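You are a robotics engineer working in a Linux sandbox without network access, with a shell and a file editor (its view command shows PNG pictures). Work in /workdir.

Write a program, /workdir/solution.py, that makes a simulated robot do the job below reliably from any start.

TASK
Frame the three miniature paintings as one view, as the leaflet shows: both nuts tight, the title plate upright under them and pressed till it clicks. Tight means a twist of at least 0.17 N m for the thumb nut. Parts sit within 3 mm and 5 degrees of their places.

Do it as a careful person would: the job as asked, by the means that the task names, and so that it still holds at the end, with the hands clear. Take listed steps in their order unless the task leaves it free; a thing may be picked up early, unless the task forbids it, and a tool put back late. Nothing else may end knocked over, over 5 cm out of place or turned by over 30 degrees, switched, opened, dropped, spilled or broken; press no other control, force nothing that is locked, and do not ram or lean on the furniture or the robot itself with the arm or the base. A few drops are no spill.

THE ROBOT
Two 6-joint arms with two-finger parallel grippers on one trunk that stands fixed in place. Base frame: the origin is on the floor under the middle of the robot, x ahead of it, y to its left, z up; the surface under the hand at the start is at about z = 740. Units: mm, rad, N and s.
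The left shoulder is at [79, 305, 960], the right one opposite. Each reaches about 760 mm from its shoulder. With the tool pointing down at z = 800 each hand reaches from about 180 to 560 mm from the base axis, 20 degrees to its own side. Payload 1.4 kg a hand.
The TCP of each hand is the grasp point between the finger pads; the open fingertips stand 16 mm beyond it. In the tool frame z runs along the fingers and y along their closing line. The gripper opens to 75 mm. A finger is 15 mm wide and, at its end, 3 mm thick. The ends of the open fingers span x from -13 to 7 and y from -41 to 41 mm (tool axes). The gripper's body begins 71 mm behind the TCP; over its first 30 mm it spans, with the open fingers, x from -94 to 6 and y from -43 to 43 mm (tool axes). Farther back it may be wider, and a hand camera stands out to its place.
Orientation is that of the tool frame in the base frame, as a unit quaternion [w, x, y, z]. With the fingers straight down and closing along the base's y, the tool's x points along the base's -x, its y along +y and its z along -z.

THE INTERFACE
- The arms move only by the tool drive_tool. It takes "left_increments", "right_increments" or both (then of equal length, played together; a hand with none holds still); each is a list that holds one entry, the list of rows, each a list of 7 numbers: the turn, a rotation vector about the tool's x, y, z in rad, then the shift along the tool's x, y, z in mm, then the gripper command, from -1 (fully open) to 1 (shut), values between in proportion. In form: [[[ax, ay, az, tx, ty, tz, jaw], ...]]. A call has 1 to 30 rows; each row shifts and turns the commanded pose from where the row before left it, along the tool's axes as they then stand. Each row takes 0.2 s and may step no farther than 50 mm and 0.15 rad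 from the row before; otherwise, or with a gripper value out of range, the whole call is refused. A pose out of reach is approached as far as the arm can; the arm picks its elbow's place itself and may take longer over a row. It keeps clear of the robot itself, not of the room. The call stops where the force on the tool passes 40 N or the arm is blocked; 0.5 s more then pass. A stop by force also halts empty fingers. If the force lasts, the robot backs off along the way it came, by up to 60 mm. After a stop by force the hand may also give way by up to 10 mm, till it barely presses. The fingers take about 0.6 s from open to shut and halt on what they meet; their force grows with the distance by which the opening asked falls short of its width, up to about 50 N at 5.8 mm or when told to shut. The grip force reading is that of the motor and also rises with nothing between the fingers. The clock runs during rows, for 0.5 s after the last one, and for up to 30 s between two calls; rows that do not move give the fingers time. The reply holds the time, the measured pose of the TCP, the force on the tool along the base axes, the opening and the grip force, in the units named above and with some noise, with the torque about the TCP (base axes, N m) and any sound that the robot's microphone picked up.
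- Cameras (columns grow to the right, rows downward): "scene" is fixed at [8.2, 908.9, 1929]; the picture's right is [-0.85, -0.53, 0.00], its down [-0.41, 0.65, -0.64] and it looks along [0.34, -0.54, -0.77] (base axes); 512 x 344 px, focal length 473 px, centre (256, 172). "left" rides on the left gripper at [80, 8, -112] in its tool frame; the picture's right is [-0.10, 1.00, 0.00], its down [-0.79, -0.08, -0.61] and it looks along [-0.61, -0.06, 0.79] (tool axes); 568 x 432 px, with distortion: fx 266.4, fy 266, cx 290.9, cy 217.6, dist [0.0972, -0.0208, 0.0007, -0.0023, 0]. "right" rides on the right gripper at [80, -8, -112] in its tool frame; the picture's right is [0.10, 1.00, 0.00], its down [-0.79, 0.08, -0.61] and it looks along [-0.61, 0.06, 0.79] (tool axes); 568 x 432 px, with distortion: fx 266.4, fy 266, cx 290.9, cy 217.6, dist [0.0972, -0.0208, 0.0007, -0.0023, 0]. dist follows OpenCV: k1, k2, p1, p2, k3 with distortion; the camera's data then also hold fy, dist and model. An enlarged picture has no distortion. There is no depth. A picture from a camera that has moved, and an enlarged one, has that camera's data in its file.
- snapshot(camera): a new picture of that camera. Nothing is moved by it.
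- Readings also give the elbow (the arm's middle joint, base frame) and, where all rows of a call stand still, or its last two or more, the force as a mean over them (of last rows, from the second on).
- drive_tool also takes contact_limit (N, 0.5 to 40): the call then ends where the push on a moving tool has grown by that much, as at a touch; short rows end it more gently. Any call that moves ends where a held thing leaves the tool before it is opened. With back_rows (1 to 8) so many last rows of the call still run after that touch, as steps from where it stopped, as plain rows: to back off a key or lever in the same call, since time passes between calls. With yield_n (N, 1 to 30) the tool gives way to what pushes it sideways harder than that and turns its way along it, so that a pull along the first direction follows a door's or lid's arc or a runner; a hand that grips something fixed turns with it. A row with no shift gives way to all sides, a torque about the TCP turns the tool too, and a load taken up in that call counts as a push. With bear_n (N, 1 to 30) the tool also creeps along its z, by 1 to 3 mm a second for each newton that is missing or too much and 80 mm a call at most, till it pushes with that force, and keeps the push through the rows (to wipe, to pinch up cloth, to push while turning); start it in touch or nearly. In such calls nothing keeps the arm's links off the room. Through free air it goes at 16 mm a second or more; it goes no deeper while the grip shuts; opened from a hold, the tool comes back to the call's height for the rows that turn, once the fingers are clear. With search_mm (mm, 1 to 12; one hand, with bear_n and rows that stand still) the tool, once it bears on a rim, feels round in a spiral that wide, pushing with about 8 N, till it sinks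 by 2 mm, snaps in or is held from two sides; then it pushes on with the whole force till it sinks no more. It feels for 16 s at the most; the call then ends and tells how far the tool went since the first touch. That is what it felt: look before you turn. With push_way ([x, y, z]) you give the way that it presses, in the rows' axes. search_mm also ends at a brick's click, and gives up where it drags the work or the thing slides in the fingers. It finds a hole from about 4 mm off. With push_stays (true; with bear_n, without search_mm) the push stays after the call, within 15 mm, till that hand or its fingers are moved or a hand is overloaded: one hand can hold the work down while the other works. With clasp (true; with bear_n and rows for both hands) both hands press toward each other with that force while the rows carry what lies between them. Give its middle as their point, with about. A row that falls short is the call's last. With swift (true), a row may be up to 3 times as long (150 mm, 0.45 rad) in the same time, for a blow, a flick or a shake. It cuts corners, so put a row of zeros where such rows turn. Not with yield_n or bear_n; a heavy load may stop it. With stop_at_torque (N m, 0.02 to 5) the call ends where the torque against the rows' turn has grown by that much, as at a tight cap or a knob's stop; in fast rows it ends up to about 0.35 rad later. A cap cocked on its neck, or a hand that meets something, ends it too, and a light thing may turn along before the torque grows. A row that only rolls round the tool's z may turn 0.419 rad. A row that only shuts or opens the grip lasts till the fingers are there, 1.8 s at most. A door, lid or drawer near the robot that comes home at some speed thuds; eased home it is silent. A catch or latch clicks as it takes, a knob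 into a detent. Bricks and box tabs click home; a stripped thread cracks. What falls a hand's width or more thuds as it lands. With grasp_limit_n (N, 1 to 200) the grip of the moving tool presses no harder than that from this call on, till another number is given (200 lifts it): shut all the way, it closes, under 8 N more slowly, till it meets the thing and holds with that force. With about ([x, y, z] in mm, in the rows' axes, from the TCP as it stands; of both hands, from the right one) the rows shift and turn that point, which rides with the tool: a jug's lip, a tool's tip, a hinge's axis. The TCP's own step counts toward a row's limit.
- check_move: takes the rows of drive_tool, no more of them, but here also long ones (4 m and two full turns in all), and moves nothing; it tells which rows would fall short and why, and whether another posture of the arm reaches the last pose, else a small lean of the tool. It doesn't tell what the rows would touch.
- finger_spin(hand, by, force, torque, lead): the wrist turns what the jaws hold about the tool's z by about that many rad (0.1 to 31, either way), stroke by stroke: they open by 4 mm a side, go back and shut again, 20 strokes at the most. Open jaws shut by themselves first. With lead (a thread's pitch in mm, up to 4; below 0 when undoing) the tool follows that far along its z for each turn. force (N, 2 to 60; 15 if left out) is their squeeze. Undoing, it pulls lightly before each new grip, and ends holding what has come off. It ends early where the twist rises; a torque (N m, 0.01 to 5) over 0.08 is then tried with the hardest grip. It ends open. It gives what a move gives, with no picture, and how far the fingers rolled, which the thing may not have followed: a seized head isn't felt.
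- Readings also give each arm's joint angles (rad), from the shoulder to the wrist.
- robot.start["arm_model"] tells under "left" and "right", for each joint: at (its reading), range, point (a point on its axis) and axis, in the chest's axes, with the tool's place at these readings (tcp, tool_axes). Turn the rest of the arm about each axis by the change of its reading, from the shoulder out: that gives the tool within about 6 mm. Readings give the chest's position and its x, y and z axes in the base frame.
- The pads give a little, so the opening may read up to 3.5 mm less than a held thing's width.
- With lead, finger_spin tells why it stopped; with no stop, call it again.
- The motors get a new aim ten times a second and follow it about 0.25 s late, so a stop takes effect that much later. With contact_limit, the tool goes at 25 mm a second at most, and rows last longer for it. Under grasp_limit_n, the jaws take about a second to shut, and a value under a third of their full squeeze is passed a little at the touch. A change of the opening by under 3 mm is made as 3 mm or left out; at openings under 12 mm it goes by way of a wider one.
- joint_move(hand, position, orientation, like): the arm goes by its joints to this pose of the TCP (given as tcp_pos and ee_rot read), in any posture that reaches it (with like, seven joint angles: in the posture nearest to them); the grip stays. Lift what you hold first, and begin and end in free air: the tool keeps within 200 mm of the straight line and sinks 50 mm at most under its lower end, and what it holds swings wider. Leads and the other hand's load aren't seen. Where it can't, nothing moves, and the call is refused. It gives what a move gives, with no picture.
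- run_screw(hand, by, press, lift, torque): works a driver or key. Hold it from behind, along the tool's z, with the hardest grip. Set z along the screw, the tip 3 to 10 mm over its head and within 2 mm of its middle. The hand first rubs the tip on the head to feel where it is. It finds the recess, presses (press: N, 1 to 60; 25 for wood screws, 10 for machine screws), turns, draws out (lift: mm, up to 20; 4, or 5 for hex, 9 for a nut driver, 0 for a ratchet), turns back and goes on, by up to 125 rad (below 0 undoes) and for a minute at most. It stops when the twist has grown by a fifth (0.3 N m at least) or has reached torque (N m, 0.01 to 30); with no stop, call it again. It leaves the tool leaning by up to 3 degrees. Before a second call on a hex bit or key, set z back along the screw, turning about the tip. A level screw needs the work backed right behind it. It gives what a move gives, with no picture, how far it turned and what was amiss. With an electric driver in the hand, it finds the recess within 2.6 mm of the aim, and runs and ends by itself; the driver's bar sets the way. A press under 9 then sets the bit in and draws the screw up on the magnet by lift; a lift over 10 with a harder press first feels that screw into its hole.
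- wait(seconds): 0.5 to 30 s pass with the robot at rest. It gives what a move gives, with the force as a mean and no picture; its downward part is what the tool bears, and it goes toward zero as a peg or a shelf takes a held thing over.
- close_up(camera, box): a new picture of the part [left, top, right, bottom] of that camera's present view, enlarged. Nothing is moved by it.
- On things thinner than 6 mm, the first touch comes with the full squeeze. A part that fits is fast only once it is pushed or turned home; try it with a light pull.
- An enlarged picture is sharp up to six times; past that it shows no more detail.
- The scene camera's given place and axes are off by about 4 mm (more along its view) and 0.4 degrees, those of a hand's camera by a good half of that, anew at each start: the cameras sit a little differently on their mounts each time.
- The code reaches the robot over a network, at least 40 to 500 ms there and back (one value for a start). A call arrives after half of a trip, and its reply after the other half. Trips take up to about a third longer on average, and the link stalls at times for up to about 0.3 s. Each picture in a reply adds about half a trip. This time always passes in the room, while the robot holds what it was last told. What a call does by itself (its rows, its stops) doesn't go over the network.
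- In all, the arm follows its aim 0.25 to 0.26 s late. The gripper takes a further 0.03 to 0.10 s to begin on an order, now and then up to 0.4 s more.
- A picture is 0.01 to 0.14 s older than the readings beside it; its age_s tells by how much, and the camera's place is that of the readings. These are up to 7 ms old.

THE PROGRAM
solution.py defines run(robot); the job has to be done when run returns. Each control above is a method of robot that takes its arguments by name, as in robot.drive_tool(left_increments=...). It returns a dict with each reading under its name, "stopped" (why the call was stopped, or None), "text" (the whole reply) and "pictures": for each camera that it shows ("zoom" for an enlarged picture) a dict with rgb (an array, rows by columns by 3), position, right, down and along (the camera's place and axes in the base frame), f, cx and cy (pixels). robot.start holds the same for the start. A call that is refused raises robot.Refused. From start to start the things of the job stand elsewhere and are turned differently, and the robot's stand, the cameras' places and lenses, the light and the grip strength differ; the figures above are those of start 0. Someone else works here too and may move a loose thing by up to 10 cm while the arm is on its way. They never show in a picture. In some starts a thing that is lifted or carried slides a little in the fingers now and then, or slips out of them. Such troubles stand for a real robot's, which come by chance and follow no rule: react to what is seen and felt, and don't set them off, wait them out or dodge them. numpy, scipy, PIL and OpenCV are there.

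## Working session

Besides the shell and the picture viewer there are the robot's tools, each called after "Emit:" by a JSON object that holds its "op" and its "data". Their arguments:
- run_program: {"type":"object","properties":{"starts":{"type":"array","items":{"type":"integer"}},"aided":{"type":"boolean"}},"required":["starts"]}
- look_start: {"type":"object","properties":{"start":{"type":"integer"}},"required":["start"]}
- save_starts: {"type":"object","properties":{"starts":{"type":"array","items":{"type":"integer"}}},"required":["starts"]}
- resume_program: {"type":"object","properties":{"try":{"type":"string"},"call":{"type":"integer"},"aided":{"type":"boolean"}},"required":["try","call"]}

Start 0 reads:
time: 0.0
left_tcp_pos: [337.5, 379.9, 961.1]
left_ee_rot: [-0.001, 0.002, 1.0, 0.004]
left_force: [-0.4, -0.4, 0.9]
left_moment: [0.02, 0.0, -0.01]
left_opening: 75.0
left_gripper_force: 0.0
left_joint angles: [-0.237, 0.227, 0.0, 1.646, 1.267, 1.58, -0.241]
left_elbow: [137.0, 318.9, 1217.0]
right_tcp_pos: [308.4, -373.2, 956.3]
right_ee_rot: [-0.002, 0.001, 1.0, -0.007]
right_force: [-0.2, 0.2, 0.0]
right_moment: [-0.02, 0.0, -0.02]
right_opening: 75.0
right_gripper_force: 0.0
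right_joint angles: [-0.237, 0.115, 0.0, 1.798, 1.229, 1.585, -0.236]
right_elbow: [108.8, -311.9, 1222.0]
chest position: [0.1, -0.0, 959.9]
chest axes: [[1.0, 0.0, 0.0], [0.0, 1.0, 0.0], [0.0, 0.0, 1.0]]
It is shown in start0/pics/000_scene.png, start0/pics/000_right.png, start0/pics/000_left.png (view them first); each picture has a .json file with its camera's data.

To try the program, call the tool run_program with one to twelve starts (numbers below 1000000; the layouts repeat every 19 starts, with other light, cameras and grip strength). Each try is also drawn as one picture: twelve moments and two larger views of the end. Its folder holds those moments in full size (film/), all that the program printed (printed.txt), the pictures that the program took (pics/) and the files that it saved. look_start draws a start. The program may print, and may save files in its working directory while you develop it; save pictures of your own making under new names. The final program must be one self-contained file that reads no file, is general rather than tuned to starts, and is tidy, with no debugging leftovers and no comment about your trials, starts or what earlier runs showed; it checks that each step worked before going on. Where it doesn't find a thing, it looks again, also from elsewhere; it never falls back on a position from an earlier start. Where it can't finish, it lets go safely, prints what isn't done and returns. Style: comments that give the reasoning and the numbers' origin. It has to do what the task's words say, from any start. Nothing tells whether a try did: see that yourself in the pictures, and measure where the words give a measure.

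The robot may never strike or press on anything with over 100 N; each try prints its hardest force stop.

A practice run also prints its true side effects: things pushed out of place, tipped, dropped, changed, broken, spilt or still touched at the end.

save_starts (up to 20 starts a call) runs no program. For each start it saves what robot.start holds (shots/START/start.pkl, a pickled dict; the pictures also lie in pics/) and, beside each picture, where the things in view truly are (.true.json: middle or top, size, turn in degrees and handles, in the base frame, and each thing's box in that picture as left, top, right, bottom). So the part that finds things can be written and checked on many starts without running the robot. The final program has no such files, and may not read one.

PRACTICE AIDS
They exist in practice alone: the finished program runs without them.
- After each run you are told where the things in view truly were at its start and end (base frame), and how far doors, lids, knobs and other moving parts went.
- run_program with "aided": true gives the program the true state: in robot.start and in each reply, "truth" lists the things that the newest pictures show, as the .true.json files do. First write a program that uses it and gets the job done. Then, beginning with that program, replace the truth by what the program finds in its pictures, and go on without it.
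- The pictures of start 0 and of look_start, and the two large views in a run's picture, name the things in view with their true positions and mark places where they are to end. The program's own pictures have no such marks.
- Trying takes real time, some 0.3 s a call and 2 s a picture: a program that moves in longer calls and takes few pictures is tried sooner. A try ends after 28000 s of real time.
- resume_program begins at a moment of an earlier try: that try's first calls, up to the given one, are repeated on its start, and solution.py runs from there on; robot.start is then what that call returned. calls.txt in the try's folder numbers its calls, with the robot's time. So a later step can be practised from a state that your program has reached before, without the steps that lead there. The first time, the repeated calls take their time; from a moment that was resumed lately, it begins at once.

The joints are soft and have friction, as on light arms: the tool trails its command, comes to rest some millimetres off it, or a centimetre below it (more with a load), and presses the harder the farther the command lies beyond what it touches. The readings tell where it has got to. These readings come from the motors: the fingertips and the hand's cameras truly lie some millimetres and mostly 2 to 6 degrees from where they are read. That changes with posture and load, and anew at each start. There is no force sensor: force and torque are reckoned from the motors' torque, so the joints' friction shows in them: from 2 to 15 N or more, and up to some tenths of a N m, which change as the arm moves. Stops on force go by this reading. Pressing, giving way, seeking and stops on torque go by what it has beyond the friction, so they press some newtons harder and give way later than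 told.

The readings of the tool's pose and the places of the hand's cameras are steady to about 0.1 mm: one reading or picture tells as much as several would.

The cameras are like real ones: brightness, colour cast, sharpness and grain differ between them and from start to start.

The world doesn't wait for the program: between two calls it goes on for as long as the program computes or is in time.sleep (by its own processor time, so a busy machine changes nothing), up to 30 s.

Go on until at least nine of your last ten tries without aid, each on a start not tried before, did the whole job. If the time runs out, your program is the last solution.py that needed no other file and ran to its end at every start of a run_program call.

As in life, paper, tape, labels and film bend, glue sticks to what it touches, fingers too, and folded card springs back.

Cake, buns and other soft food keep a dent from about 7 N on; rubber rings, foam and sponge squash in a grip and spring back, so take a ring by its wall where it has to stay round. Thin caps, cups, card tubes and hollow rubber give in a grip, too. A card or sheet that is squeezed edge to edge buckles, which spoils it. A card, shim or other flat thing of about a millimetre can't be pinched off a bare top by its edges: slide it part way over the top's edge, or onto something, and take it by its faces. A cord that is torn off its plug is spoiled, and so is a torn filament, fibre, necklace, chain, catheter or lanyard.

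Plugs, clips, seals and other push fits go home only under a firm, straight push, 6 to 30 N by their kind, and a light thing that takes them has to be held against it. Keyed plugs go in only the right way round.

```bash
cd /workdir; ls -laR . | head -50; cat start0/pics/*.json; nproc; free -g; python3 -V; pip list 2>/dev/null
```

```text
.:
total 16
drwxr-xr-x  4 agent agent 4096 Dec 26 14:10 .
drwxr-xr-x 22 root  root  4096 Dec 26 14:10 ..
drwxr-xr-x  2 agent agent 4096 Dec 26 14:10 pics
drwxr-xr-x  3 agent agent 4096 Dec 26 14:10 start0

./pics:
total 8
drwxr-xr-x 2 agent agent 4096 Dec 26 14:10 .
drwxr-xr-x 4 agent agent 4096 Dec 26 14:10 ..

./start0:
total 12
drwxr-xr-x 3 agent agent 4096 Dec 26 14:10 .
drwxr-xr-x 4 agent agent 4096 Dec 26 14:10 ..
drwxr-xr-x 2 agent agent 4096 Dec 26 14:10 pics

./start0/pics:
total 972
drwxr-xr-x 2 agent agent   4096 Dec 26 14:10 .
drwxr-xr-x 3 agent agent   4096 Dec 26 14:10 ..
-rw-r--r-- 1 agent agent    272 Jan  1  1970 000_left.json
-rw-r--r-- 1 agent agent 340755 Jan  1  1970 000_left.png
-rw-r--r-- 1 agent agent    276 Jan  1  1970 000_right.json
-rw-r--r-- 1 agent agent 331451 Jan  1  1970 000_right.png
-rw-r--r-- 1 agent agent    194 Jan  1  1970 000_scene.json
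-rw-r--r-- 1 agent agent 297055 Jan  1  1970 000_scene.png
{"position": [257.9, 387.2, 1073.9], "right": [0.0999, 0.995, 0.01], "down": [0.7887, -0.0853, 0.6088], "along": [0.6066, -0.053, -0.7932], "f": 266.4, "cx": 290.9, "cy": 217.6, "fy": 266.0, "dist": [0.0972, -0.0208, 0.0007, -0.0023, 0], "model": "radial", "age_s": 0.037}{"position": [228.1, -379.8, 1068.7], "right": [-0.0956, 0.9954, -0.012], "down": [0.7895, 0.0832, 0.6082], "along": [0.6063, 0.0486, -0.7937], "f": 266.4, "cx": 290.9, "cy": 217.6, "fy": 266.0, "dist": [0.0972, -0.0208, 0.0007, -0.0023, 0], "model": "radial", "age_s": 0.047}{"position": [8.2, 908.9, 1929.0], "right": [-0.8487, -0.5289, 0.0], "down": [-0.4057, 0.651, -0.6415], "along": [0.3393, -0.5445, -0.7671], "f": 472.6, "cx": 256.0, "cy": 172.0, "age_s": 0.053}2
               total        used        free      shared  buff/cache   available
Mem:               3           0           3           0           0           3
Swap:              0           0           0
Python 3.13.15
```

View /workdir/start0/pics/000_scene.png

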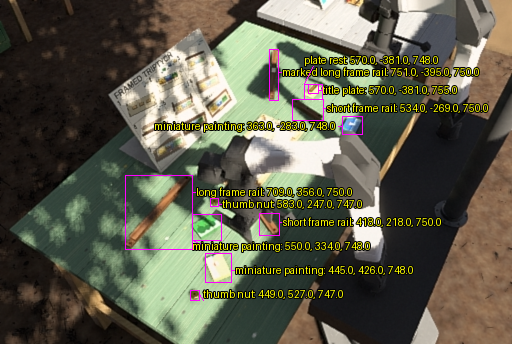

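View /workdir/start0/pics/000_right.png

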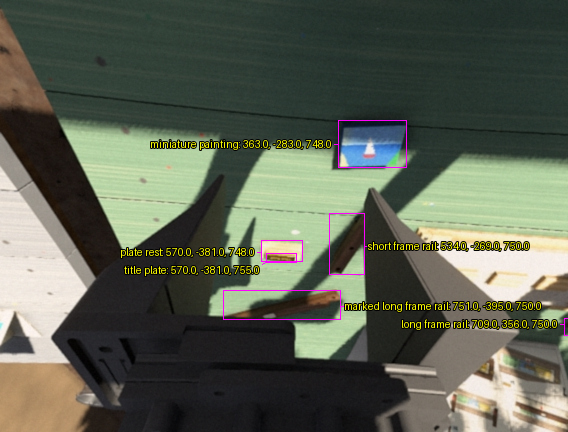

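View /workdir/start0/pics/000_left.png

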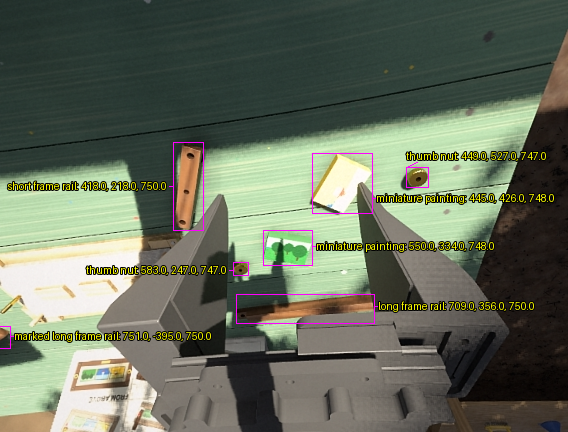

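Emit:
{"op": "save_starts", "data": {"starts": [0,1,2,3,4,5,6,7,8,9,10,11,12,13,14,15,16,17,18]}}

```text
shots/0: start.pkl, pics/000_scene.true.json, pics/000_right.true.json, pics/000_left.true.json
shots/1: start.pkl, pics/000_scene.true.json, pics/000_right.true.json, pics/000_left.true.json
shots/2: start.pkl, pics/000_scene.true.json, pics/000_right.true.json, pics/000_left.true.json
shots/3: start.pkl, pics/000_scene.true.json, pics/000_right.true.json, pics/000_left.true.json
shots/4: start.pkl, pics/000_scene.true.json, pics/000_right.true.json, pics/000_left.true.json
shots/5: start.pkl, pics/000_scene.true.json, pics/000_right.true.json, pics/000_left.true.json
shots/6: start.pkl, pics/000_scene.true.json, pics/000_right.true.json, pics/000_left.true.json
shots/7: start.pkl, pics/000_scene.true.json, pics/000_right.true.json, pics/000_left.true.json
shots/8: start.pkl, pics/000_scene.true.json, pics/000_right.true.json, pics/000_left.true.json
shots/9: start.pkl, pics/000_scene.true.json, pics/000_right.true.json, pics/000_left.true.json
shots/10: start.pkl, pics/000_scene.true.json, pics/000_right.true.json, pics/000_left.true.json
shots/11: start.pkl, pics/000_scene.true.json, pics/000_right.true.json, pics/000_left.true.json
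shots/12: start.pkl, pics/000_scene.true.json, pics/000_right.true.json, pics/000_left.true.json
shots/13: start.pkl, pics/000_scene.true.json, pics/000_right.true.json, pics/000_left.true.json
shots/14: start.pkl, pics/000_scene.true.json, pics/000_right.true.json, pics/000_left.true.json
shots/15: start.pkl, pics/000_scene.true.json, pics/000_right.true.json, pics/000_left.true.json
shots/16: start.pkl, pics/000_scene.true.json, pics/000_right.true.json, pics/000_left.true.json
shots/17: start.pkl, pics/000_scene.true.json, pics/000_right.true.json, pics/000_left.true.json
shots/18: start.pkl, pics/000_scene.true.json, pics/000_right.true.json, pics/000_left.true.json
```

Emit:
{"op": "look_start", "data": {"start": 1}}

```text
time: 0.0
left_tcp_pos: [266.1, 459.3, 1001.0]
left_ee_rot: [0.002, 0.0, 1.0, 0.003]
left_force: [-0.1, 0.5, -0.3]
left_moment: [-0.02, 0.02, -0.02]
left_opening: 75.0
left_gripper_force: 0.1
left_joint angles: [-0.565, 0.089, 0.0, 1.648, 1.398, 1.574, -0.565]
left_elbow: [97.1, 323.0, 1223.1]
right_tcp_pos: [353.7, -174.4, 961.0]
right_ee_rot: [-0.002, 0.001, 1.0, 0.002]
right_force: [-0.2, 1.0, -0.5]
right_moment: [-0.01, -0.01, 0.02]
right_opening: 75.0
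right_gripper_force: 0.1
right_joint angles: [0.354, 0.342, 0.0, 1.499, 1.302, 1.566, 0.354]
right_elbow: [161.9, -262.1, 1209.2]
chest position: [-0.0, 0.0, 959.9]
chest axes: [[1.0, -0.0002, 0.0], [0.0002, 1.0, 0.0], [0.0, 0.0, 1.0]]
pictures: runs/002_start1/pics/000_scene.png, runs/002_start1/pics/000_right.png, runs/002_start1/pics/000_left.png
```

```bash
cd /workdir; ls shots/0 shots/0/pics; for c in scene right left; do cat shots/0/pics/000_$c.true.json; echo; done; python3 -c "
import pickle
s=pickle.load(open('shots/0/start.pkl','rb'))
for k,v in s.items():
    if k=='pictures':
        for c,p in v.items(): print(c,{a:(b if a!='rgb' else b.shape) for a,b in p.items()})
    else: print(k,repr(v))
"; python3 -c "
import numpy, scipy, cv2, PIL; print(numpy.__version__, scipy.__version__, cv2.__version__, PIL.__version__)
import importlib
for m in ['torch','sklearn','matplotlib','skimage','numba','mujoco','jax']:
    try: importlib.import_module(m); print(m,'yes')
    except Exception as e: print(m,'no')
"; which gcc g++ cc clang; lscpu | head -40
```

```text
shots/0:
pics
start.pkl

shots/0/pics:
000_left.json
000_left.png
000_left.true.json
000_right.json
000_right.png
000_right.true.json
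000_scene.json
000_scene.png
000_scene.true.json
{"time_s": 0.0, "things": [{"name": "miniature painting", "centre": [445.0, 426.0, 748.0], "size": [70.0, 50.0, 16.0], "yaw": -34.0, "tilt": 0, "foot_top_z": [740.0, 756.0], "box": [205, 253, 231, 282]}, {"name": "miniature painting", "centre": [363.0, -283.0, 748.0], "size": [70.0, 50.0, 16.0], "yaw": 96.0, "tilt": 0, "foot_top_z": [740.0, 756.0], "box": [342, 116, 362, 134]}, {"name": "miniature painting", "centre": [550.0, 334.0, 748.0], "size": [70.0, 50.0, 16.0], "yaw": 70.0, "tilt": 0, "foot_top_z": [740.0, 756.0], "box": [192, 214, 221, 240]}, {"name": "marked long frame rail", "centre": [751.0, -395.0, 750.0], "size": [302.0, 22.0, 20.0], "yaw": 118.0, "tilt": 0, "foot_top_z": [740.0, 760.0], "box": [269, 49, 278, 100]}, {"name": "long frame rail", "centre": [709.0, 356.0, 750.0], "size": [302.0, 22.0, 20.0], "yaw": 92.0, "tilt": 0, "foot_top_z": [740.0, 760.0], "box": [125, 175, 192, 249]}, {"name": "short frame rail", "centre": [418.0, 218.0, 750.0], "size": [130.0, 22.0, 20.0], "yaw": -27.0, "tilt": 0, "foot_top_z": [740.0, 760.0], "box": [259, 213, 279, 235]}, {"name": "short frame rail", "centre": [534.0, -269.0, 750.0], "size": [130.0, 22.0, 20.0], "yaw": -13.0, "tilt": 0, "foot_top_z": [740.0, 760.0], "box": [292, 99, 323, 120]}, {"name": "thumb nut", "centre": [583.0, 247.0, 747.0], "size": [24.0, 24.0, 14.0], "yaw": 166.0, "tilt": 0, "foot_top_z": [740.0, 754.0], "box": [210, 198, 218, 206]}, {"name": "thumb nut", "centre": [449.0, 527.0, 747.0], "size": [24.0, 24.0, 14.0], "yaw": -96.0, "tilt": 0, "foot_top_z": [740.0, 754.0], "box": [190, 290, 199, 300]}, {"name": "title plate", "centre": [570.0, -381.0, 755.0], "size": [48.0, 15.0, 10.0], "yaw": -92.0, "tilt": 0, "foot_top_z": [750.0, 760.0], "box": [308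, 84, 318, 93]}, {"name": "plate rest", "centre": [570.0, -381.0, 748.0], "size": [70.0, 40.0, 16.0], "yaw": -92.0, "tilt": 0, "foot_top_z": [740.0, 756.0], "box": [304, 84, 322, 99]}]}
{"time_s": 0.0, "things": [{"name": "miniature painting", "centre": [445.0, 426.0, 748.0], "size": [70.0, 50.0, 16.0], "yaw": -34.0, "tilt": 0, "foot_top_z": [740.0, 756.0]}, {"name": "miniature painting", "centre": [363.0, -283.0, 748.0], "size": [70.0, 50.0, 16.0], "yaw": 96.0, "tilt": 0, "foot_top_z": [740.0, 756.0], "box": [338, 120, 406, 167]}, {"name": "miniature painting", "centre": [550.0, 334.0, 748.0], "size": [70.0, 50.0, 16.0], "yaw": 70.0, "tilt": 0, "foot_top_z": [740.0, 756.0]}, {"name": "marked long frame rail", "centre": [751.0, -395.0, 750.0], "size": [302.0, 22.0, 20.0], "yaw": 118.0, "tilt": 0, "foot_top_z": [740.0, 760.0], "box": [223, 290, 340, 319]}, {"name": "long frame rail", "centre": [709.0, 356.0, 750.0], "size": [302.0, 22.0, 20.0], "yaw": 92.0, "tilt": 0, "foot_top_z": [740.0, 760.0], "box": [564, 318, 586, 335]}, {"name": "short frame rail", "centre": [418.0, 218.0, 750.0], "size": [130.0, 22.0, 20.0], "yaw": -27.0, "tilt": 0, "foot_top_z": [740.0, 760.0]}, {"name": "short frame rail", "centre": [534.0, -269.0, 750.0], "size": [130.0, 22.0, 20.0], "yaw": -13.0, "tilt": 0, "foot_top_z": [740.0, 760.0], "box": [329, 213, 364, 274]}, {"name": "thumb nut", "centre": [583.0, 247.0, 747.0], "size": [24.0, 24.0, 14.0], "yaw": 166.0, "tilt": 0, "foot_top_z": [740.0, 754.0]}, {"name": "thumb nut", "centre": [449.0, 527.0, 747.0], "size": [24.0, 24.0, 14.0], "yaw": -96.0, "tilt": 0, "foot_top_z": [740.0, 754.0]}, {"name": "title plate", "centre": [570.0, -381.0, 755.0], "size": [48.0, 15.0, 10.0], "yaw": -92.0, "tilt": 0, "foot_top_z": [750.0, 760.0], "box": [266, 253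, 296, 262]}, {"name": "plate rest", "centre": [570.0, -381.0, 748.0], "size": [70.0, 40.0, 16.0], "yaw": -92.0, "tilt": 0, "foot_top_z": [740.0, 756.0], "box": [261, 240, 302, 261]}]}
{"time_s": 0.0, "things": [{"name": "miniature painting", "centre": [445.0, 426.0, 748.0], "size": [70.0, 50.0, 16.0], "yaw": -34.0, "tilt": 0, "foot_top_z": [740.0, 756.0], "box": [312, 153, 372, 213]}, {"name": "miniature painting", "centre": [363.0, -283.0, 748.0], "size": [70.0, 50.0, 16.0], "yaw": 96.0, "tilt": 0, "foot_top_z": [740.0, 756.0]}, {"name": "miniature painting", "centre": [550.0, 334.0, 748.0], "size": [70.0, 50.0, 16.0], "yaw": 70.0, "tilt": 0, "foot_top_z": [740.0, 756.0], "box": [263, 230, 312, 265]}, {"name": "marked long frame rail", "centre": [751.0, -395.0, 750.0], "size": [302.0, 22.0, 20.0], "yaw": 118.0, "tilt": 0, "foot_top_z": [740.0, 760.0], "box": [-9, 326, 10, 348]}, {"name": "long frame rail", "centre": [709.0, 356.0, 750.0], "size": [302.0, 22.0, 20.0], "yaw": 92.0, "tilt": 0, "foot_top_z": [740.0, 760.0], "box": [236, 294, 374, 323]}, {"name": "short frame rail", "centre": [418.0, 218.0, 750.0], "size": [130.0, 22.0, 20.0], "yaw": -27.0, "tilt": 0, "foot_top_z": [740.0, 760.0], "box": [173, 142, 203, 230]}, {"name": "short frame rail", "centre": [534.0, -269.0, 750.0], "size": [130.0, 22.0, 20.0], "yaw": -13.0, "tilt": 0, "foot_top_z": [740.0, 760.0]}, {"name": "thumb nut", "centre": [583.0, 247.0, 747.0], "size": [24.0, 24.0, 14.0], "yaw": 166.0, "tilt": 0, "foot_top_z": [740.0, 754.0], "box": [233, 262, 248, 275]}, {"name": "thumb nut", "centre": [449.0, 527.0, 747.0], "size": [24.0, 24.0, 14.0], "yaw": -96.0, "tilt": 0, "foot_top_z": [740.0, 754.0], "box": [406, 167, 428, 187]}, {"name": "title plate", "centre": [570.0, -381.0, 755.0], "size": [48.0,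 15.0, 10.0], "yaw": -92.0, "tilt": 0, "foot_top_z": [750.0, 760.0]}, {"name": "plate rest", "centre": [570.0, -381.0, 748.0], "size": [70.0, 40.0, 16.0], "yaw": -92.0, "tilt": 0, "foot_top_z": [740.0, 756.0]}]}
stopped None
text 'time: 0.0\nleft_tcp_pos: [337.5, 379.9, 961.1]\nleft_ee_rot: [-0.001, 0.002, 1.0, 0.004]\nleft_force: [-0.4, -0.4, 0.9]\nleft_moment: [0.02, 0.0, -0.01]\nleft_opening: 75.0\nleft_gripper_force: 0.0\nleft_joint angles: [-0.237, 0.227, 0.0, 1.646, 1.267, 1.58, -0.241]\nleft_elbow: [137.0, 318.9, 1217.0]\nright_tcp_pos: [308.4, -373.2, 956.3]\nright_ee_rot: [-0.002, 0.001, 1.0, -0.007]\nright_force: [-0.2, 0.2, 0.0]\nright_moment: [-0.02, 0.0, -0.02]\nright_opening: 75.0\nright_gripper_force: 0.0\nright_joint angles: [-0.237, 0.115, 0.0, 1.798, 1.229, 1.585, -0.236]\nright_elbow: [108.8, -311.9, 1222.0]\nchest position: [0.1, -0.0, 959.9]\nchest axes: [[1.0, 0.0, 0.0], [0.0, 1.0, 0.0], [0.0, 0.0, 1.0]]'
time 0.0
left_tcp_pos [337.5, 379.9, 961.1]
left_ee_rot [-0.001, 0.002, 1.0, 0.004]
left_force [-0.4, -0.4, 0.9]
left_moment [0.02, 0.0, -0.01]
left_opening 75.0
left_gripper_force 0.0
left_joint angles [-0.237, 0.227, 0.0, 1.646, 1.267, 1.58, -0.241]
left_elbow [137.0, 318.9, 1217.0]
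right_tcp_pos [308.4, -373.2, 956.3]
right_ee_rot [-0.002, 0.001, 1.0, -0.007]
right_force [-0.2, 0.2, 0.0]
right_moment [-0.02, 0.0, -0.02]
right_opening 75.0
right_gripper_force 0.0
right_joint angles [-0.237, 0.115, 0.0, 1.798, 1.229, 1.585, -0.236]
right_elbow [108.8, -311.9, 1222.0]
chest position [0.1, -0.0, 959.9]
chest axes [[1.0, 0.0, 0.0], [0.0, 1.0, 0.0], [0.0, 0.0, 1.0]]
scene {'position': array([   8.2,  908.9, 1929. ]), 'right': array([-0.8487, -0.5289,  0.    ]), 'down': array([-0.4057,  0.651 , -0.6415]), 'along': array([ 0.3393, -0.5445, -0.7671]), 'f': 472.6, 'cx': 256.0, 'cy': 172.0, 'age_s': 0.053, 'rgb': (344, 512, 3)}
right {'position': array([ 228.1, -379.8, 1068.7]), 'right': array([-0.0956,  0.9954, -0.012 ]), 'down': array([0.7895, 0.0832, 0.6082]), 'along': array([ 0.6063,  0.0486, -0.7937]), 'f': 266.4, 'cx': 290.9, 'cy': 217.6, 'fy': 266.0, 'dist': array([ 0.0972, -0.0208,  0.0007, -0.0023,  0.    ]), 'model': 'radial', 'age_s': 0.047, 'rgb': (432, 568, 3)}
left {'position': array([ 257.9,  387.2, 1073.9]), 'right': array([0.0999, 0.995 , 0.01  ]), 'down': array([ 0.7887, -0.0853,  0.6088]), 'along': array([ 0.6066, -0.053 , -0.7932]), 'f': 266.4, 'cx': 290.9, 'cy': 217.6, 'fy': 266.0, 'dist': array([ 0.0972, -0.0208,  0.0007, -0.0023,  0.    ]), 'model': 'radial', 'age_s': 0.037, 'rgb': (432, 568, 3)}
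arm_model {'left': {'at': [-0.23806, 0.22759, 0.0, 1.64672, 1.26746, 1.5804, -0.2412], 'range': [[-2.58309, 3.01942], [-1.53589, 2.05949], [0.0, 0.0], [0.03491, 3.05433], [-1.53589, 1.53589], [0.03491, 3.10669], [-2.05949, 2.05949]], 'point': [[60.0, 300.0, -40.9], [79.4, 304.7, 0.0], [79.4, 304.7, 0.0], [137.3, 318.7, 257.2], [382.0, 378.1, 241.2], [420.3, 387.5, 167.2], [381.9, 378.5, 132.0]], 'axis': [[0.0, 0.0, -1.0], [-0.2358, 0.9718, 0.0], [0.0, 0.0, 0.0], [-0.2358, 0.9718, 0.0], [-0.2358, 0.9718, 0.0], [0.9718, 0.2358, 0.0], [0.0023, -0.0093, 1.0]], 'slides': [False, False, False, False, False, False, False], 'tcp': [337.6, 379.8, 1.1], 'tool_axes': [[-1.0, 0.0031, 0.0023], [0.0031, 1.0, 0.0093], [-0.0023, 0.0093, -1.0]]}, 'right': {'at': [-0.23806, 0.11589, 0.0, 1.79717, 1.22801, 1.58458, -0.23562], 'range': [[-2.58309, 3.01942], [-1.53589, 2.05949], [0.0, 0.0], [0.03491, 3.05433], [-1.53589, 1.53589], [0.03491, 3.10669], [-2.05949, 2.05949]], 'point': [[60.0, -300.0, -40.9], [79.4, -304.7, 0.0], [79.4, -304.7, 0.0], [109.1, -311.9, 262.2], [353.0, -371.1, 236.5], [391.4, -380.4, 162.5], [352.9, -371.6, 127.2]], 'axis': [[0.0, 0.0, 1.0], [0.2359, 0.9718, 0.0], [0.0, 0.0, 0.0], [0.2359, 0.9718, 0.0], [0.2359, 0.9718, 0.0], [-0.9718, 0.2359, -0.0004], [-0.0029, -0.0134, -0.9999]], 'slides': [False, False, False, False, False, False, False], 'tcp': [308.5, -373.2, -3.7], 'tool_axes': [[-1.0, 0.0024, 0.0029], [0.0024, 0.9999, -0.0134], [-0.0029, -0.0134, -0.9999]]}}
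2.3.5 1.16.1 4.12.0 12.3.0
torch no
sklearn no
matplotlib no
skimage no
numba no
mujoco yes
jax nowhich: no gcc in (/usr/local/sbin:/usr/local/bin:/usr/sbin:/usr/bin:/sbin:/bin)
which: no g++ in (/usr/local/sbin:/usr/local/bin:/usr/sbin:/usr/bin:/sbin:/bin)
which: no cc in (/usr/local/sbin:/usr/local/bin:/usr/sbin:/usr/bin:/sbin:/bin)
which: no clang in (/usr/local/sbin:/usr/local/bin:/usr/sbin:/usr/bin:/sbin:/bin)
bash: lscpu: command not found
```

View /workdir/runs/002_start1/pics/000_scene.png

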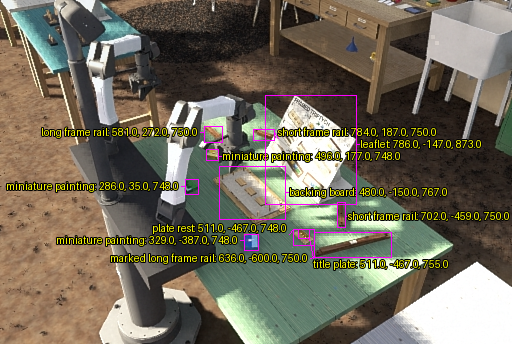

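```bash
cd /workdir; cat > /tmp/summ.py <<'E'
import json,pickle,numpy as np
for s in range(19):
    st=pickle.load(open(f'shots/{s}/start.pkl','rb'))
    print('== start',s,'L',st['left_tcp_pos'],'R',st['right_tcp_pos'],'cam',st['pictures']['scene']['position'],st['pictures']['scene']['f'],st['pictures']['scene']['rgb'].shape, 'chest',st['chest position'], st['pictures']['left']['f'])
    t=json.load(open(f'shots/{s}/pics/000_scene.true.json'))
    for th in t['things']:
        print('   ',th['name'].ljust(24),th.get('centre'),th.get('size'),th.get('yaw'),th.get('tilt'),{k:v for k,v in th.items() if k not in('name','centre','size','yaw','tilt','foot_top_z','box')})
E
python3 /tmp/summ.py
```

```text
== start 0 L [337.5, 379.9, 961.1] R [308.4, -373.2, 956.3] cam [   8.2  908.9 1929. ] 472.6 (344, 512, 3) chest [0.1, -0.0, 959.9] 266.4
    miniature painting       [445.0, 426.0, 748.0] [70.0, 50.0, 16.0] -34.0 0 {}
    miniature painting       [363.0, -283.0, 748.0] [70.0, 50.0, 16.0] 96.0 0 {}
    miniature painting       [550.0, 334.0, 748.0] [70.0, 50.0, 16.0] 70.0 0 {}
    marked long frame rail   [751.0, -395.0, 750.0] [302.0, 22.0, 20.0] 118.0 0 {}
    long frame rail          [709.0, 356.0, 750.0] [302.0, 22.0, 20.0] 92.0 0 {}
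    short frame rail         [418.0, 218.0, 750.0] [130.0, 22.0, 20.0] -27.0 0 {}
    short frame rail         [534.0, -269.0, 750.0] [130.0, 22.0, 20.0] -13.0 0 {}
    thumb nut                [583.0, 247.0, 747.0] [24.0, 24.0, 14.0] 166.0 0 {}
    thumb nut                [449.0, 527.0, 747.0] [24.0, 24.0, 14.0] -96.0 0 {}
    title plate              [570.0, -381.0, 755.0] [48.0, 15.0, 10.0] -92.0 0 {}
    plate rest               [570.0, -381.0, 748.0] [70.0, 40.0, 16.0] -92.0 0 {}
== start 1 L [266.1, 459.3, 1001.0] R [353.7, -174.4, 961.0] cam [ -329.7 -1436.3  1997.1] 472.6 (344, 512, 3) chest [-0.0, 0.0, 959.9] 266.4
    miniature painting       [496.0, 177.0, 748.0] [70.0, 50.0, 16.0] 128.0 0 {}
    miniature painting       [329.0, -387.0, 748.0] [70.0, 50.0, 16.0] -122.0 0 {}
    miniature painting       [286.0, 35.0, 748.0] [70.0, 50.0, 16.0] 93.0 0 {}
    marked long frame rail   [636.0, -600.0, 750.0] [302.0, 22.0, 20.0] 165.0 0 {}
    long frame rail          [581.0, 272.0, 750.0] [302.0, 22.0, 20.0] 92.0 0 {}
    short frame rail         [784.0, 187.0, 750.0] [130.0, 22.0, 20.0] 116.0 0 {}
    short frame rail         [702.0, -459.0, 750.0] [130.0, 22.0, 20.0] -129.0 0 {}
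    thumb nut                [462.0, 382.0, 747.0] [24.0, 24.0, 14.0] -116.0 0 {}
    thumb nut                [563.0, 66.0, 747.0] [24.0, 24.0, 14.0] -12.0 0 {}
    title plate              [511.0, -467.0, 755.0] [48.0, 15.0, 10.0] -85.0 0 {}
    backing board            [480.0, -150.0, 767.0] [302.0, 130.0, 42.0] -90.0 0 {}
    plate rest               [511.0, -467.0, 748.0] [70.0, 40.0, 16.0] -85.0 0 {}
    leaflet                  [786.0, -147.0, 873.0] [420.0, 193.0, 265.0] -93.0 0 {}
== start 2 L [352.8, 174.1, 961.8] R [280.5, -433.9, 958.2] cam [ 229.4 -415.1 1928. ] 420.6 (344, 512, 3) chest [-0.0, -0.1, 959.8] 266.4
    miniature painting       [481.0, 230.0, 748.0] [70.0, 50.0, 16.0] 11.0 0 {}
    miniature painting       [700.0, -247.0, 748.0] [70.0, 50.0, 16.0] 114.0 0 {}
    miniature painting       [320.0, 52.0, 748.0] [70.0, 50.0, 16.0] -130.0 0 {}
    marked long frame rail   [762.0, -480.0, 750.0] [302.0, 22.0, 20.0] -93.0 0 {}
    long frame rail          [734.0, 266.0, 750.0] [302.0, 22.0, 20.0] -42.0 0 {}
    short frame rail         [560.0, 195.0, 750.0] [130.0, 22.0, 20.0] -100.0 0 {}
    short frame rail         [446.0, -357.0, 750.0] [130.0, 22.0, 20.0] 2.0 0 {}
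    thumb nut                [583.0, 369.0, 747.0] [24.0, 24.0, 14.0] -173.0 0 {}
    thumb nut                [576.0, 322.0, 747.0] [24.0, 24.0, 14.0] 32.0 0 {}
    title plate              [355.0, -464.0, 755.0] [48.0, 15.0, 10.0] -67.0 0 {}
    plate rest               [355.0, -464.0, 748.0] [70.0, 40.0, 16.0] -67.0 0 {}
    backing board            [530.0, -100.0, 767.0] [302.0, 130.0, 42.0] -90.0 0 {}
== start 3 L [274.9, 440.3, 959.7] R [299.6, -147.9, 983.6] cam [ 118.2   10.4 2011.6] 411.5 (344, 512, 3) chest [0.0, -0.0, 959.8] 266.4
    miniature painting       [316.0, 83.0, 748.0] [70.0, 50.0, 16.0] -46.0 0 {}
    miniature painting       [261.0, -303.0, 748.0] [70.0, 50.0, 16.0] 16.0 0 {}
    miniature painting       [349.0, -44.0, 748.0] [70.0, 50.0, 16.0] -142.0 0 {}
    marked long frame rail   [705.0, -630.0, 750.0] [302.0, 22.0, 20.0] -94.0 0 {}
    long frame rail          [599.0, 240.0, 750.0] [302.0, 22.0, 20.0] 81.0 0 {}
    short frame rail         [760.0, 166.0, 750.0] [130.0, 22.0, 20.0] -95.0 0 {}
    short frame rail         [471.0, -496.0, 750.0] [130.0, 22.0, 20.0] 155.0 0 {}
    thumb nut                [480.0, 75.0, 747.0] [24.0, 24.0, 14.0] 138.0 0 {}
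    thumb nut                [497.0, 147.0, 747.0] [24.0, 24.0, 14.0] 106.0 0 {}
    title plate              [348.0, -496.0, 755.0] [48.0, 15.0, 10.0] -57.0 0 {}
    backing board            [480.0, -200.0, 767.0] [302.0, 130.0, 42.0] -90.0 0 {}
    plate rest               [348.0, -496.0, 748.0] [70.0, 40.0, 16.0] -57.0 0 {}
== start 4 L [308.3, 127.7, 1003.4] R [259.6, -464.5, 959.7] cam [ 229.7  607.9 1681. ] 383.1 (344, 512, 3) chest [-0.1, 0.1, 960.0] 266.4
    miniature painting       [557.0, 217.0, 748.0] [70.0, 50.0, 16.0] -175.0 0 {}
    miniature painting       [400.0, -404.0, 748.0] [70.0, 50.0, 16.0] -108.0 0 {}
    miniature painting       [486.0, 53.0, 748.0] [70.0, 50.0, 16.0] -2.0 0 {}
    marked long frame rail   [756.0, -561.0, 750.0] [302.0, 22.0, 20.0] -106.0 0 {}
    long frame rail          [461.0, 297.0, 750.0] [302.0, 22.0, 20.0] -174.0 0 {}
    short frame rail         [310.0, 208.0, 750.0] [130.0, 22.0, 20.0] 33.0 0 {}
    short frame rail         [275.0, -400.0, 750.0] [130.0, 22.0, 20.0] 52.0 0 {}
    thumb nut                [584.0, 86.0, 747.0] [24.0, 24.0, 14.0] 3.0 0 {}
    thumb nut                [472.0, -5.0, 747.0] [24.0, 24.0, 14.0] -85.0 0 {}
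    title plate              [513.0, -594.0, 755.0] [48.0, 15.0, 10.0] -63.0 0 {}
    plate rest               [513.0, -594.0, 748.0] [70.0, 40.0, 16.0] -63.0 0 {}
    backing board            [530.0, -200.0, 767.0] [302.0, 130.0, 42.0] -90.0 0 {}
== start 5 L [361.3, 329.3, 960.7] R [300.7, -397.4, 958.3] cam [  57.7  671.8 2092.9] 433.6 (344, 512, 3) chest [-0.0, 0.1, 959.9] 266.4
    miniature painting       [426.0, 232.0, 748.0] [70.0, 50.0, 16.0] 179.0 0 {}
    miniature painting       [400.0, -374.0, 748.0] [70.0, 50.0, 16.0] -107.0 0 {}
    miniature painting       [359.0, 361.0, 748.0] [70.0, 50.0, 16.0] -173.0 0 {}
    marked long frame rail   [765.0, -482.0, 750.0] [302.0, 22.0, 20.0] -32.0 0 {}
    long frame rail          [721.0, 393.0, 750.0] [302.0, 22.0, 20.0] 176.0 0 {}
    short frame rail         [521.0, 164.0, 750.0] [130.0, 22.0, 20.0] -175.0 0 {}
    short frame rail         [439.0, -289.0, 750.0] [130.0, 22.0, 20.0] -10.0 0 {}
    thumb nut                [750.0, 340.0, 747.0] [24.0, 24.0, 14.0] 74.0 0 {}
    thumb nut                [540.0, 329.0, 747.0] [24.0, 24.0, 14.0] -103.0 0 {}
    title plate              [507.0, -393.0, 755.0] [48.0, 15.0, 10.0] -97.0 0 {}
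    plate rest               [507.0, -393.0, 748.0] [70.0, 40.0, 16.0] -97.0 0 {}
    backing board            [530.0, -100.0, 767.0] [302.0, 130.0, 42.0] -90.0 0 {}
== start 6 L [286.7, 170.0, 995.1] R [313.8, -111.4, 961.1] cam [-547.9 -949.8 1619.8] 472.6 (344, 512, 3) chest [0.1, -0.1, 960.0] 266.4
    miniature painting       [297.0, 70.0, 748.0] [70.0, 50.0, 16.0] 145.0 0 {}
    miniature painting       [250.0, -362.0, 748.0] [70.0, 50.0, 16.0] 68.0 0 {}
    miniature painting       [612.0, 150.0, 748.0] [70.0, 50.0, 16.0] 4.0 0 {}
    marked long frame rail   [528.0, -493.0, 750.0] [302.0, 22.0, 20.0] 87.0 0 {}
    long frame rail          [694.0, 397.0, 750.0] [302.0, 22.0, 20.0] -99.0 0 {}
    short frame rail         [577.0, 326.0, 750.0] [130.0, 22.0, 20.0] -80.0 0 {}
    short frame rail         [617.0, -408.0, 750.0] [130.0, 22.0, 20.0] -108.0 0 {}
    thumb nut                [299.0, 359.0, 747.0] [24.0, 24.0, 14.0] -127.0 0 {}
    thumb nut                [339.0, 239.0, 747.0] [24.0, 24.0, 14.0] -166.0 0 {}
    title plate              [469.0, -352.0, 755.0] [48.0, 15.0, 10.0] -94.0 0 {}
    backing board            [480.0, -50.0, 767.0] [302.0, 130.0, 42.0] -90.0 0 {}
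    plate rest               [469.0, -352.0, 748.0] [70.0, 40.0, 16.0] -94.0 0 {}
== start 7 L [316.6, 97.1, 961.3] R [371.6, -196.5, 960.8] cam [   57.1 -1120.2  1470.3] 429.2 (344, 512, 3) chest [0.2, -0.0, 960.1] 266.4
    miniature painting       [341.0, -60.0, 748.0] [70.0, 50.0, 16.0] -127.0 0 {}
    miniature painting       [337.0, -261.0, 748.0] [70.0, 50.0, 16.0] -37.0 0 {}
    miniature painting       [383.0, 50.0, 748.0] [70.0, 50.0, 16.0] -148.0 0 {}
    marked long frame rail   [598.0, -677.0, 750.0] [302.0, 22.0, 20.0] -62.0 0 {}
    long frame rail          [679.0, 174.0, 750.0] [302.0, 22.0, 20.0] 64.0 0 {}
    short frame rail         [322.0, 144.0, 750.0] [130.0, 22.0, 20.0] -5.0 0 {}
    short frame rail         [531.0, -462.0, 750.0] [130.0, 22.0, 20.0] 5.0 0 {}
    thumb nut                [627.0, -79.0, 747.0] [24.0, 24.0, 14.0] 29.0 0 {}
    thumb nut                [515.0, 102.0, 747.0] [24.0, 24.0, 14.0] -77.0 0 {}
    title plate              [312.0, -541.0, 755.0] [48.0, 15.0, 10.0] -74.0 0 {}
    backing board            [480.0, -200.0, 767.0] [302.0, 130.0, 42.0] -90.0 0 {}
    plate rest               [312.0, -541.0, 748.0] [70.0, 40.0, 16.0] -74.0 0 {}
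    leaflet                  [795.0, -272.0, 873.0] [420.0, 193.0, 265.0] -93.0 0 {}
== start 8 L [267.5, 580.0, 961.5] R [271.1, -18.3, 961.3] cam [   1.9 -869.2 1478.8] 440.4 (344, 512, 3) chest [0.1, -0.2, 960.0] 266.4
    miniature painting       [348.0, -10.0, 748.0] [70.0, 50.0, 16.0] 94.0 0 {}
    miniature painting       [351.0, -269.0, 748.0] [70.0, 50.0, 16.0] -65.0 0 {}
    miniature painting       [498.0, 444.0, 748.0] [70.0, 50.0, 16.0] -86.0 0 {}
    marked long frame rail   [669.0, -456.0, 750.0] [302.0, 22.0, 20.0] -95.0 0 {}
    long frame rail          [635.0, 344.0, 750.0] [302.0, 22.0, 20.0] 99.0 0 {}
    short frame rail         [766.0, 260.0, 750.0] [130.0, 22.0, 20.0] -107.0 0 {}
    short frame rail         [566.0, -373.0, 750.0] [130.0, 22.0, 20.0] -97.0 0 {}
    thumb nut                [559.0, 236.0, 747.0] [24.0, 24.0, 14.0] -118.0 0 {}
    thumb nut                [407.0, 358.0, 747.0] [24.0, 24.0, 14.0] 2.0 0 {}
    title plate              [487.0, -431.0, 755.0] [48.0, 15.0, 10.0] -68.0 0 {}
    backing board            [530.0, -50.0, 767.0] [302.0, 130.0, 42.0] -90.0 0 {}
== start 9 L [228.8, 491.7, 1012.9] R [286.0, -424.3, 958.6] cam [ 120.1 -791.8 1619.4] 361.1 (344, 512, 3) chest [-0.0, 0.2, 960.0] 266.4
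    miniature painting       [400.0, 322.0, 748.0] [70.0, 50.0, 16.0] -42.0 0 {}
    miniature painting       [455.0, -509.0, 748.0] [70.0, 50.0, 16.0] 11.0 0 {}
    miniature painting       [589.0, 366.0, 748.0] [70.0, 50.0, 16.0] -114.0 0 {}
    marked long frame rail   [680.0, -460.0, 750.0] [302.0, 22.0, 20.0] -93.0 0 {}
    long frame rail          [792.0, 241.0, 750.0] [302.0, 22.0, 20.0] -147.0 0 {}
    short frame rail         [355.0, -114.0, 750.0] [130.0, 22.0, 20.0] -104.0 0 {}
    short frame rail         [564.0, -380.0, 750.0] [130.0, 22.0, 20.0] 78.0 0 {}
    thumb nut                [476.0, 151.0, 747.0] [24.0, 24.0, 14.0] 4.0 0 {}
    title plate              [467.0, -351.0, 755.0] [48.0, 15.0, 10.0] -123.0 0 {}
    plate rest               [467.0, -351.0, 748.0] [70.0, 40.0, 16.0] -123.0 0 {}
== start 10 L [343.5, 194.1, 961.5] R [320.2, -93.6, 961.1] cam [ -58.   451.4 1709.5] 385.8 (344, 512, 3) chest [-0.0, 0.1, 960.0] 266.4
    miniature painting       [512.0, 320.0, 748.0] [70.0, 50.0, 16.0] 44.0 0 {}
    miniature painting       [350.0, -286.0, 748.0] [70.0, 50.0, 16.0] 121.0 0 {}
    miniature painting       [526.0, 169.0, 748.0] [70.0, 50.0, 16.0] -25.0 0 {}
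    marked long frame rail   [596.0, -544.0, 750.0] [302.0, 22.0, 20.0] 162.0 0 {}
    long frame rail          [612.0, 56.0, 750.0] [302.0, 22.0, 20.0] 92.0 0 {}
    short frame rail         [413.0, 440.0, 750.0] [130.0, 22.0, 20.0] -62.0 0 {}
    short frame rail         [651.0, -308.0, 750.0] [130.0, 22.0, 20.0] 69.0 0 {}
    thumb nut                [617.0, 259.0, 747.0] [24.0, 24.0, 14.0] -53.0 0 {}
    thumb nut                [504.0, 438.0, 747.0] [24.0, 24.0, 14.0] 81.0 0 {}
    title plate              [452.0, -303.0, 755.0] [48.0, 15.0, 10.0] -90.0 0 {}
    backing board            [480.0, -50.0, 767.0] [302.0, 130.0, 42.0] -90.0 0 {}
    plate rest               [452.0, -303.0, 748.0] [70.0, 40.0, 16.0] -90.0 0 {}
== start 11 L [236.6, 484.9, 1012.9] R [279.7, -434.9, 958.3] cam [ 228.1  668.3 1746.3] 379.5 (344, 512, 3) chest [-0.1, 0.1, 960.0] 266.4
    miniature painting       [410.0, 359.0, 748.0] [70.0, 50.0, 16.0] -61.0 0 {}
    miniature painting       [580.0, -600.0, 748.0] [70.0, 50.0, 16.0] 160.0 0 {}
    miniature painting       [330.0, 252.0, 748.0] [70.0, 50.0, 16.0] -89.0 0 {}
    marked long frame rail   [698.0, -541.0, 750.0] [302.0, 22.0, 20.0] -105.0 0 {}
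    long frame rail          [579.0, 211.0, 750.0] [302.0, 22.0, 20.0] -90.0 0 {}
    short frame rail         [303.0, 88.0, 750.0] [130.0, 22.0, 20.0] 147.0 0 {}
    short frame rail         [512.0, -424.0, 750.0] [130.0, 22.0, 20.0] 67.0 0 {}
    thumb nut                [530.0, 252.0, 747.0] [24.0, 24.0, 14.0] -21.0 0 {}
    thumb nut                [692.0, 131.0, 747.0] [24.0, 24.0, 14.0] -174.0 0 {}
    title plate              [336.0, -430.0, 755.0] [48.0, 15.0, 10.0] -118.0 0 {}
    plate rest               [336.0, -430.0, 748.0] [70.0, 40.0, 16.0] -118.0 0 {}
    backing board            [480.0, -150.0, 767.0] [302.0, 130.0, 42.0] -90.0 0 {}
== start 12 L [244.1, 484.8, 1023.8] R [278.2, -440.2, 998.6] cam [  52.9  -27.1 1977. ] 406.8 (344, 512, 3) chest [-0.0, -0.1, 960.1] 266.4
    miniature painting       [361.0, 202.0, 748.0] [70.0, 50.0, 16.0] 139.0 0 {}
    miniature painting       [376.0, -240.0, 748.0] [70.0, 50.0, 16.0] -46.0 0 {}
    miniature painting       [515.0, 79.0, 748.0] [70.0, 50.0, 16.0] 87.0 0 {}
    marked long frame rail   [730.0, -525.0, 750.0] [302.0, 22.0, 20.0] -121.0 0 {}
    long frame rail          [756.0, 267.0, 750.0] [302.0, 22.0, 20.0] 113.0 0 {}
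    short frame rail         [603.0, 245.0, 750.0] [130.0, 22.0, 20.0] 163.0 0 {}
    short frame rail         [545.0, -405.0, 750.0] [130.0, 22.0, 20.0] 88.0 0 {}
    thumb nut                [511.0, 331.0, 747.0] [24.0, 24.0, 14.0] 50.0 0 {}
    thumb nut                [413.0, 345.0, 747.0] [24.0, 24.0, 14.0] -32.0 0 {}
    title plate              [537.0, -527.0, 755.0] [48.0, 15.0, 10.0] -128.0 0 {}
    plate rest               [537.0, -527.0, 748.0] [70.0, 40.0, 16.0] -128.0 0 {}
== start 13 L [277.8, 437.5, 960.1] R [243.2, -485.1, 961.0] cam [ -385.6 -1205.3  1734.9] 472.6 (344, 512, 3) chest [-0.1, -0.0, 960.0] 266.4
    miniature painting       [487.0, 291.0, 748.0] [70.0, 50.0, 16.0] -164.0 0 {}
    miniature painting       [280.0, -267.0, 748.0] [70.0, 50.0, 16.0] -52.0 0 {}
    marked long frame rail   [553.0, -666.0, 750.0] [302.0, 22.0, 20.0] -78.0 0 {}
    long frame rail          [586.0, 124.0, 750.0] [302.0, 22.0, 20.0] -85.0 0 {}
    short frame rail         [514.0, 74.0, 750.0] [130.0, 22.0, 20.0] -84.0 0 {}
    short frame rail         [289.0, -550.0, 750.0] [130.0, 22.0, 20.0] -120.0 0 {}
    thumb nut                [348.0, -154.0, 747.0] [24.0, 24.0, 14.0] 23.0 0 {}
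    thumb nut                [384.0, 24.0, 747.0] [24.0, 24.0, 14.0] -121.0 0 {}
    title plate              [427.0, -492.0, 755.0] [48.0, 15.0, 10.0] -93.0 0 {}
    plate rest               [427.0, -492.0, 748.0] [70.0, 40.0, 16.0] -93.0 0 {}
    backing board            [480.0, -200.0, 767.0] [302.0, 130.0, 42.0] -90.0 0 {}
== start 14 L [272.5, 577.5, 961.7] R [290.9, -414.9, 959.1] cam [  -5.7  506.1 1814.6] 363.7 (344, 512, 3) chest [-0.1, -0.1, 960.1] 266.4
    miniature painting       [568.0, 374.0, 748.0] [70.0, 50.0, 16.0] 163.0 0 {}
    miniature painting       [517.0, -219.0, 748.0] [70.0, 50.0, 16.0] -153.0 0 {}
    miniature painting       [380.0, -80.0, 748.0] [70.0, 50.0, 16.0] -151.0 0 {}
    marked long frame rail   [702.0, -407.0, 750.0] [302.0, 22.0, 20.0] 84.0 0 {}
    long frame rail          [713.0, 401.0, 750.0] [302.0, 22.0, 20.0] 121.0 0 {}
    short frame rail         [674.0, 3.0, 750.0] [130.0, 22.0, 20.0] 87.0 0 {}
    short frame rail         [328.0, -254.0, 750.0] [130.0, 22.0, 20.0] 70.0 0 {}
    thumb nut                [388.0, 169.0, 747.0] [24.0, 24.0, 14.0] -34.0 0 {}
    thumb nut                [536.0, 236.0, 747.0] [24.0, 24.0, 14.0] 33.0 0 {}
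    title plate              [488.0, -317.0, 755.0] [48.0, 15.0, 10.0] -107.0 0 {}
    plate rest               [488.0, -317.0, 748.0] [70.0, 40.0, 16.0] -107.0 0 {}
== start 15 L [307.0, 129.6, 961.8] R [268.6, -453.8, 959.3] cam [-169.1 -813.1 2055.4] 472.6 (344, 512, 3) chest [0.1, -0.1, 960.0] 266.4
    miniature painting       [373.0, 78.0, 748.0] [70.0, 50.0, 16.0] -53.0 0 {}
    miniature painting       [518.0, -558.0, 748.0] [70.0, 50.0, 16.0] -18.0 0 {}
    miniature painting       [360.0, 210.0, 748.0] [70.0, 50.0, 16.0] 71.0 0 {}
    marked long frame rail   [596.0, -537.0, 750.0] [302.0, 22.0, 20.0] -90.0 0 {}
    long frame rail          [527.0, 268.0, 750.0] [302.0, 22.0, 20.0] 90.0 0 {}
    short frame rail         [250.0, 11.0, 750.0] [130.0, 22.0, 20.0] -136.0 0 {}
    short frame rail         [297.0, -461.0, 750.0] [130.0, 22.0, 20.0] 146.0 0 {}
    thumb nut                [461.0, 32.0, 747.0] [24.0, 24.0, 14.0] -99.0 0 {}
    thumb nut                [474.0, 211.0, 747.0] [24.0, 24.0, 14.0] -16.0 0 {}
    title plate              [473.0, -446.0, 755.0] [48.0, 15.0, 10.0] -95.0 0 {}
    plate rest               [473.0, -446.0, 748.0] [70.0, 40.0, 16.0] -95.0 0 {}
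    backing board            [480.0, -200.0, 767.0] [302.0, 130.0, 42.0] -90.0 0 {}
== start 16 L [295.0, 155.2, 1007.5] R [253.4, -99.4, 1018.6] cam [  46.5 -258.1 1952.3] 414.6 (344, 512, 3) chest [-0.1, 0.1, 960.1] 266.4
    miniature painting       [358.0, 162.0, 748.0] [70.0, 50.0, 16.0] -121.0 0 {}
    miniature painting       [382.0, -380.0, 748.0] [70.0, 50.0, 16.0] 141.0 0 {}
    miniature painting       [282.0, -40.0, 748.0] [70.0, 50.0, 16.0] -125.0 0 {}
    marked long frame rail   [590.0, -591.0, 750.0] [302.0, 22.0, 20.0] -86.0 0 {}
    long frame rail          [699.0, 207.0, 750.0] [302.0, 22.0, 20.0] -80.0 0 {}
    short frame rail         [462.0, 105.0, 750.0] [130.0, 22.0, 20.0] -55.0 0 {}
    short frame rail         [310.0, -265.0, 750.0] [130.0, 22.0, 20.0] -90.0 0 {}
    thumb nut                [464.0, 221.0, 747.0] [24.0, 24.0, 14.0] -92.0 0 {}
    thumb nut                [562.0, 200.0, 747.0] [24.0, 24.0, 14.0] 173.0 0 {}
    title plate              [482.0, -412.0, 755.0] [48.0, 15.0, 10.0] -99.0 0 {}
    backing board            [480.0, -150.0, 767.0] [302.0, 130.0, 42.0] -90.0 0 {}
== start 17 L [292.9, 308.5, 961.5] R [306.3, -379.2, 958.7] cam [  91.4  682.8 1707.2] 390.2 (344, 512, 3) chest [0.0, 0.0, 960.1] 266.4
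    miniature painting       [530.0, 231.0, 748.0] [70.0, 50.0, 16.0] 144.0 0 {}
    miniature painting       [704.0, -375.0, 748.0] [70.0, 50.0, 16.0] -145.0 0 {}
    miniature painting       [728.0, 360.0, 748.0] [70.0, 50.0, 16.0] 178.0 0 {}
    marked long frame rail   [545.0, -342.0, 750.0] [302.0, 22.0, 20.0] -101.0 0 {}
    long frame rail          [535.0, 457.0, 750.0] [302.0, 22.0, 20.0] -92.0 0 {}
    short frame rail         [384.0, 240.0, 750.0] [130.0, 22.0, 20.0] 27.0 0 {}
    short frame rail         [312.0, -275.0, 750.0] [130.0, 22.0, 20.0] -82.0 0 {}
    thumb nut                [467.0, 328.0, 747.0] [24.0, 24.0, 14.0] 87.0 0 {}
    thumb nut                [419.0, 402.0, 747.0] [24.0, 24.0, 14.0] -41.0 0 {}
    title plate              [455.0, -307.0, 755.0] [48.0, 15.0, 10.0] -97.0 0 {}
    plate rest               [455.0, -307.0, 748.0] [70.0, 40.0, 16.0] -97.0 0 {}
    backing board            [480.0, 0.0, 767.0] [302.0, 130.0, 42.0] -90.0 0 {}
== start 18 L [352.3, 178.1, 960.8] R [283.0, -428.2, 958.5] cam [  171.3 -1101.3  1906.8] 445.7 (344, 512, 3) chest [-0.1, -0.2, 960.0] 266.4
    miniature painting       [464.0, 267.0, 748.0] [70.0, 50.0, 16.0] 30.0 0 {}
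    miniature painting       [306.0, -228.0, 748.0] [70.0, 50.0, 16.0] 70.0 0 {}
    miniature painting       [661.0, 181.0, 748.0] [70.0, 50.0, 16.0] 100.0 0 {}
    marked long frame rail   [573.0, -570.0, 750.0] [302.0, 22.0, 20.0] -3.0 0 {}
    long frame rail          [572.0, 292.0, 750.0] [302.0, 22.0, 20.0] -78.0 0 {}
    short frame rail         [321.0, 106.0, 750.0] [130.0, 22.0, 20.0] -63.0 0 {}
    short frame rail         [248.0, -396.0, 750.0] [130.0, 22.0, 20.0] -83.0 0 {}
    thumb nut                [539.0, 97.0, 747.0] [24.0, 24.0, 14.0] 159.0 0 {}
    thumb nut                [749.0, 261.0, 747.0] [24.0, 24.0, 14.0] 83.0 0 {}
    title plate              [529.0, -401.0, 755.0] [48.0, 15.0, 10.0] -72.0 0 {}
    plate rest               [529.0, -401.0, 748.0] [70.0, 40.0, 16.0] -72.0 0 {}
    backing board            [480.0, -100.0, 767.0] [302.0, 130.0, 42.0] -90.0 0 {}
```

```bash
cd /workdir; mkdir -p v; python3 -c "
import pickle,numpy as np,cv2
ims=[pickle.load(open(f'shots/{s}/start.pkl','rb'))['pictures']['scene']['rgb'] for s in range(19)]
ims.append(np.zeros_like(ims[0]))
for k,(a,b) in enumerate([(0,12),(12,20)]):
    sub=ims[a:b]
    rows=[np.hstack(sub[i:i+4]) for i in range(0,len(sub),4)]
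    cv2.imwrite(f'v/scenes{k}.png',np.vstack(rows)[...,::-1])
"
```

```text
(no output)
```

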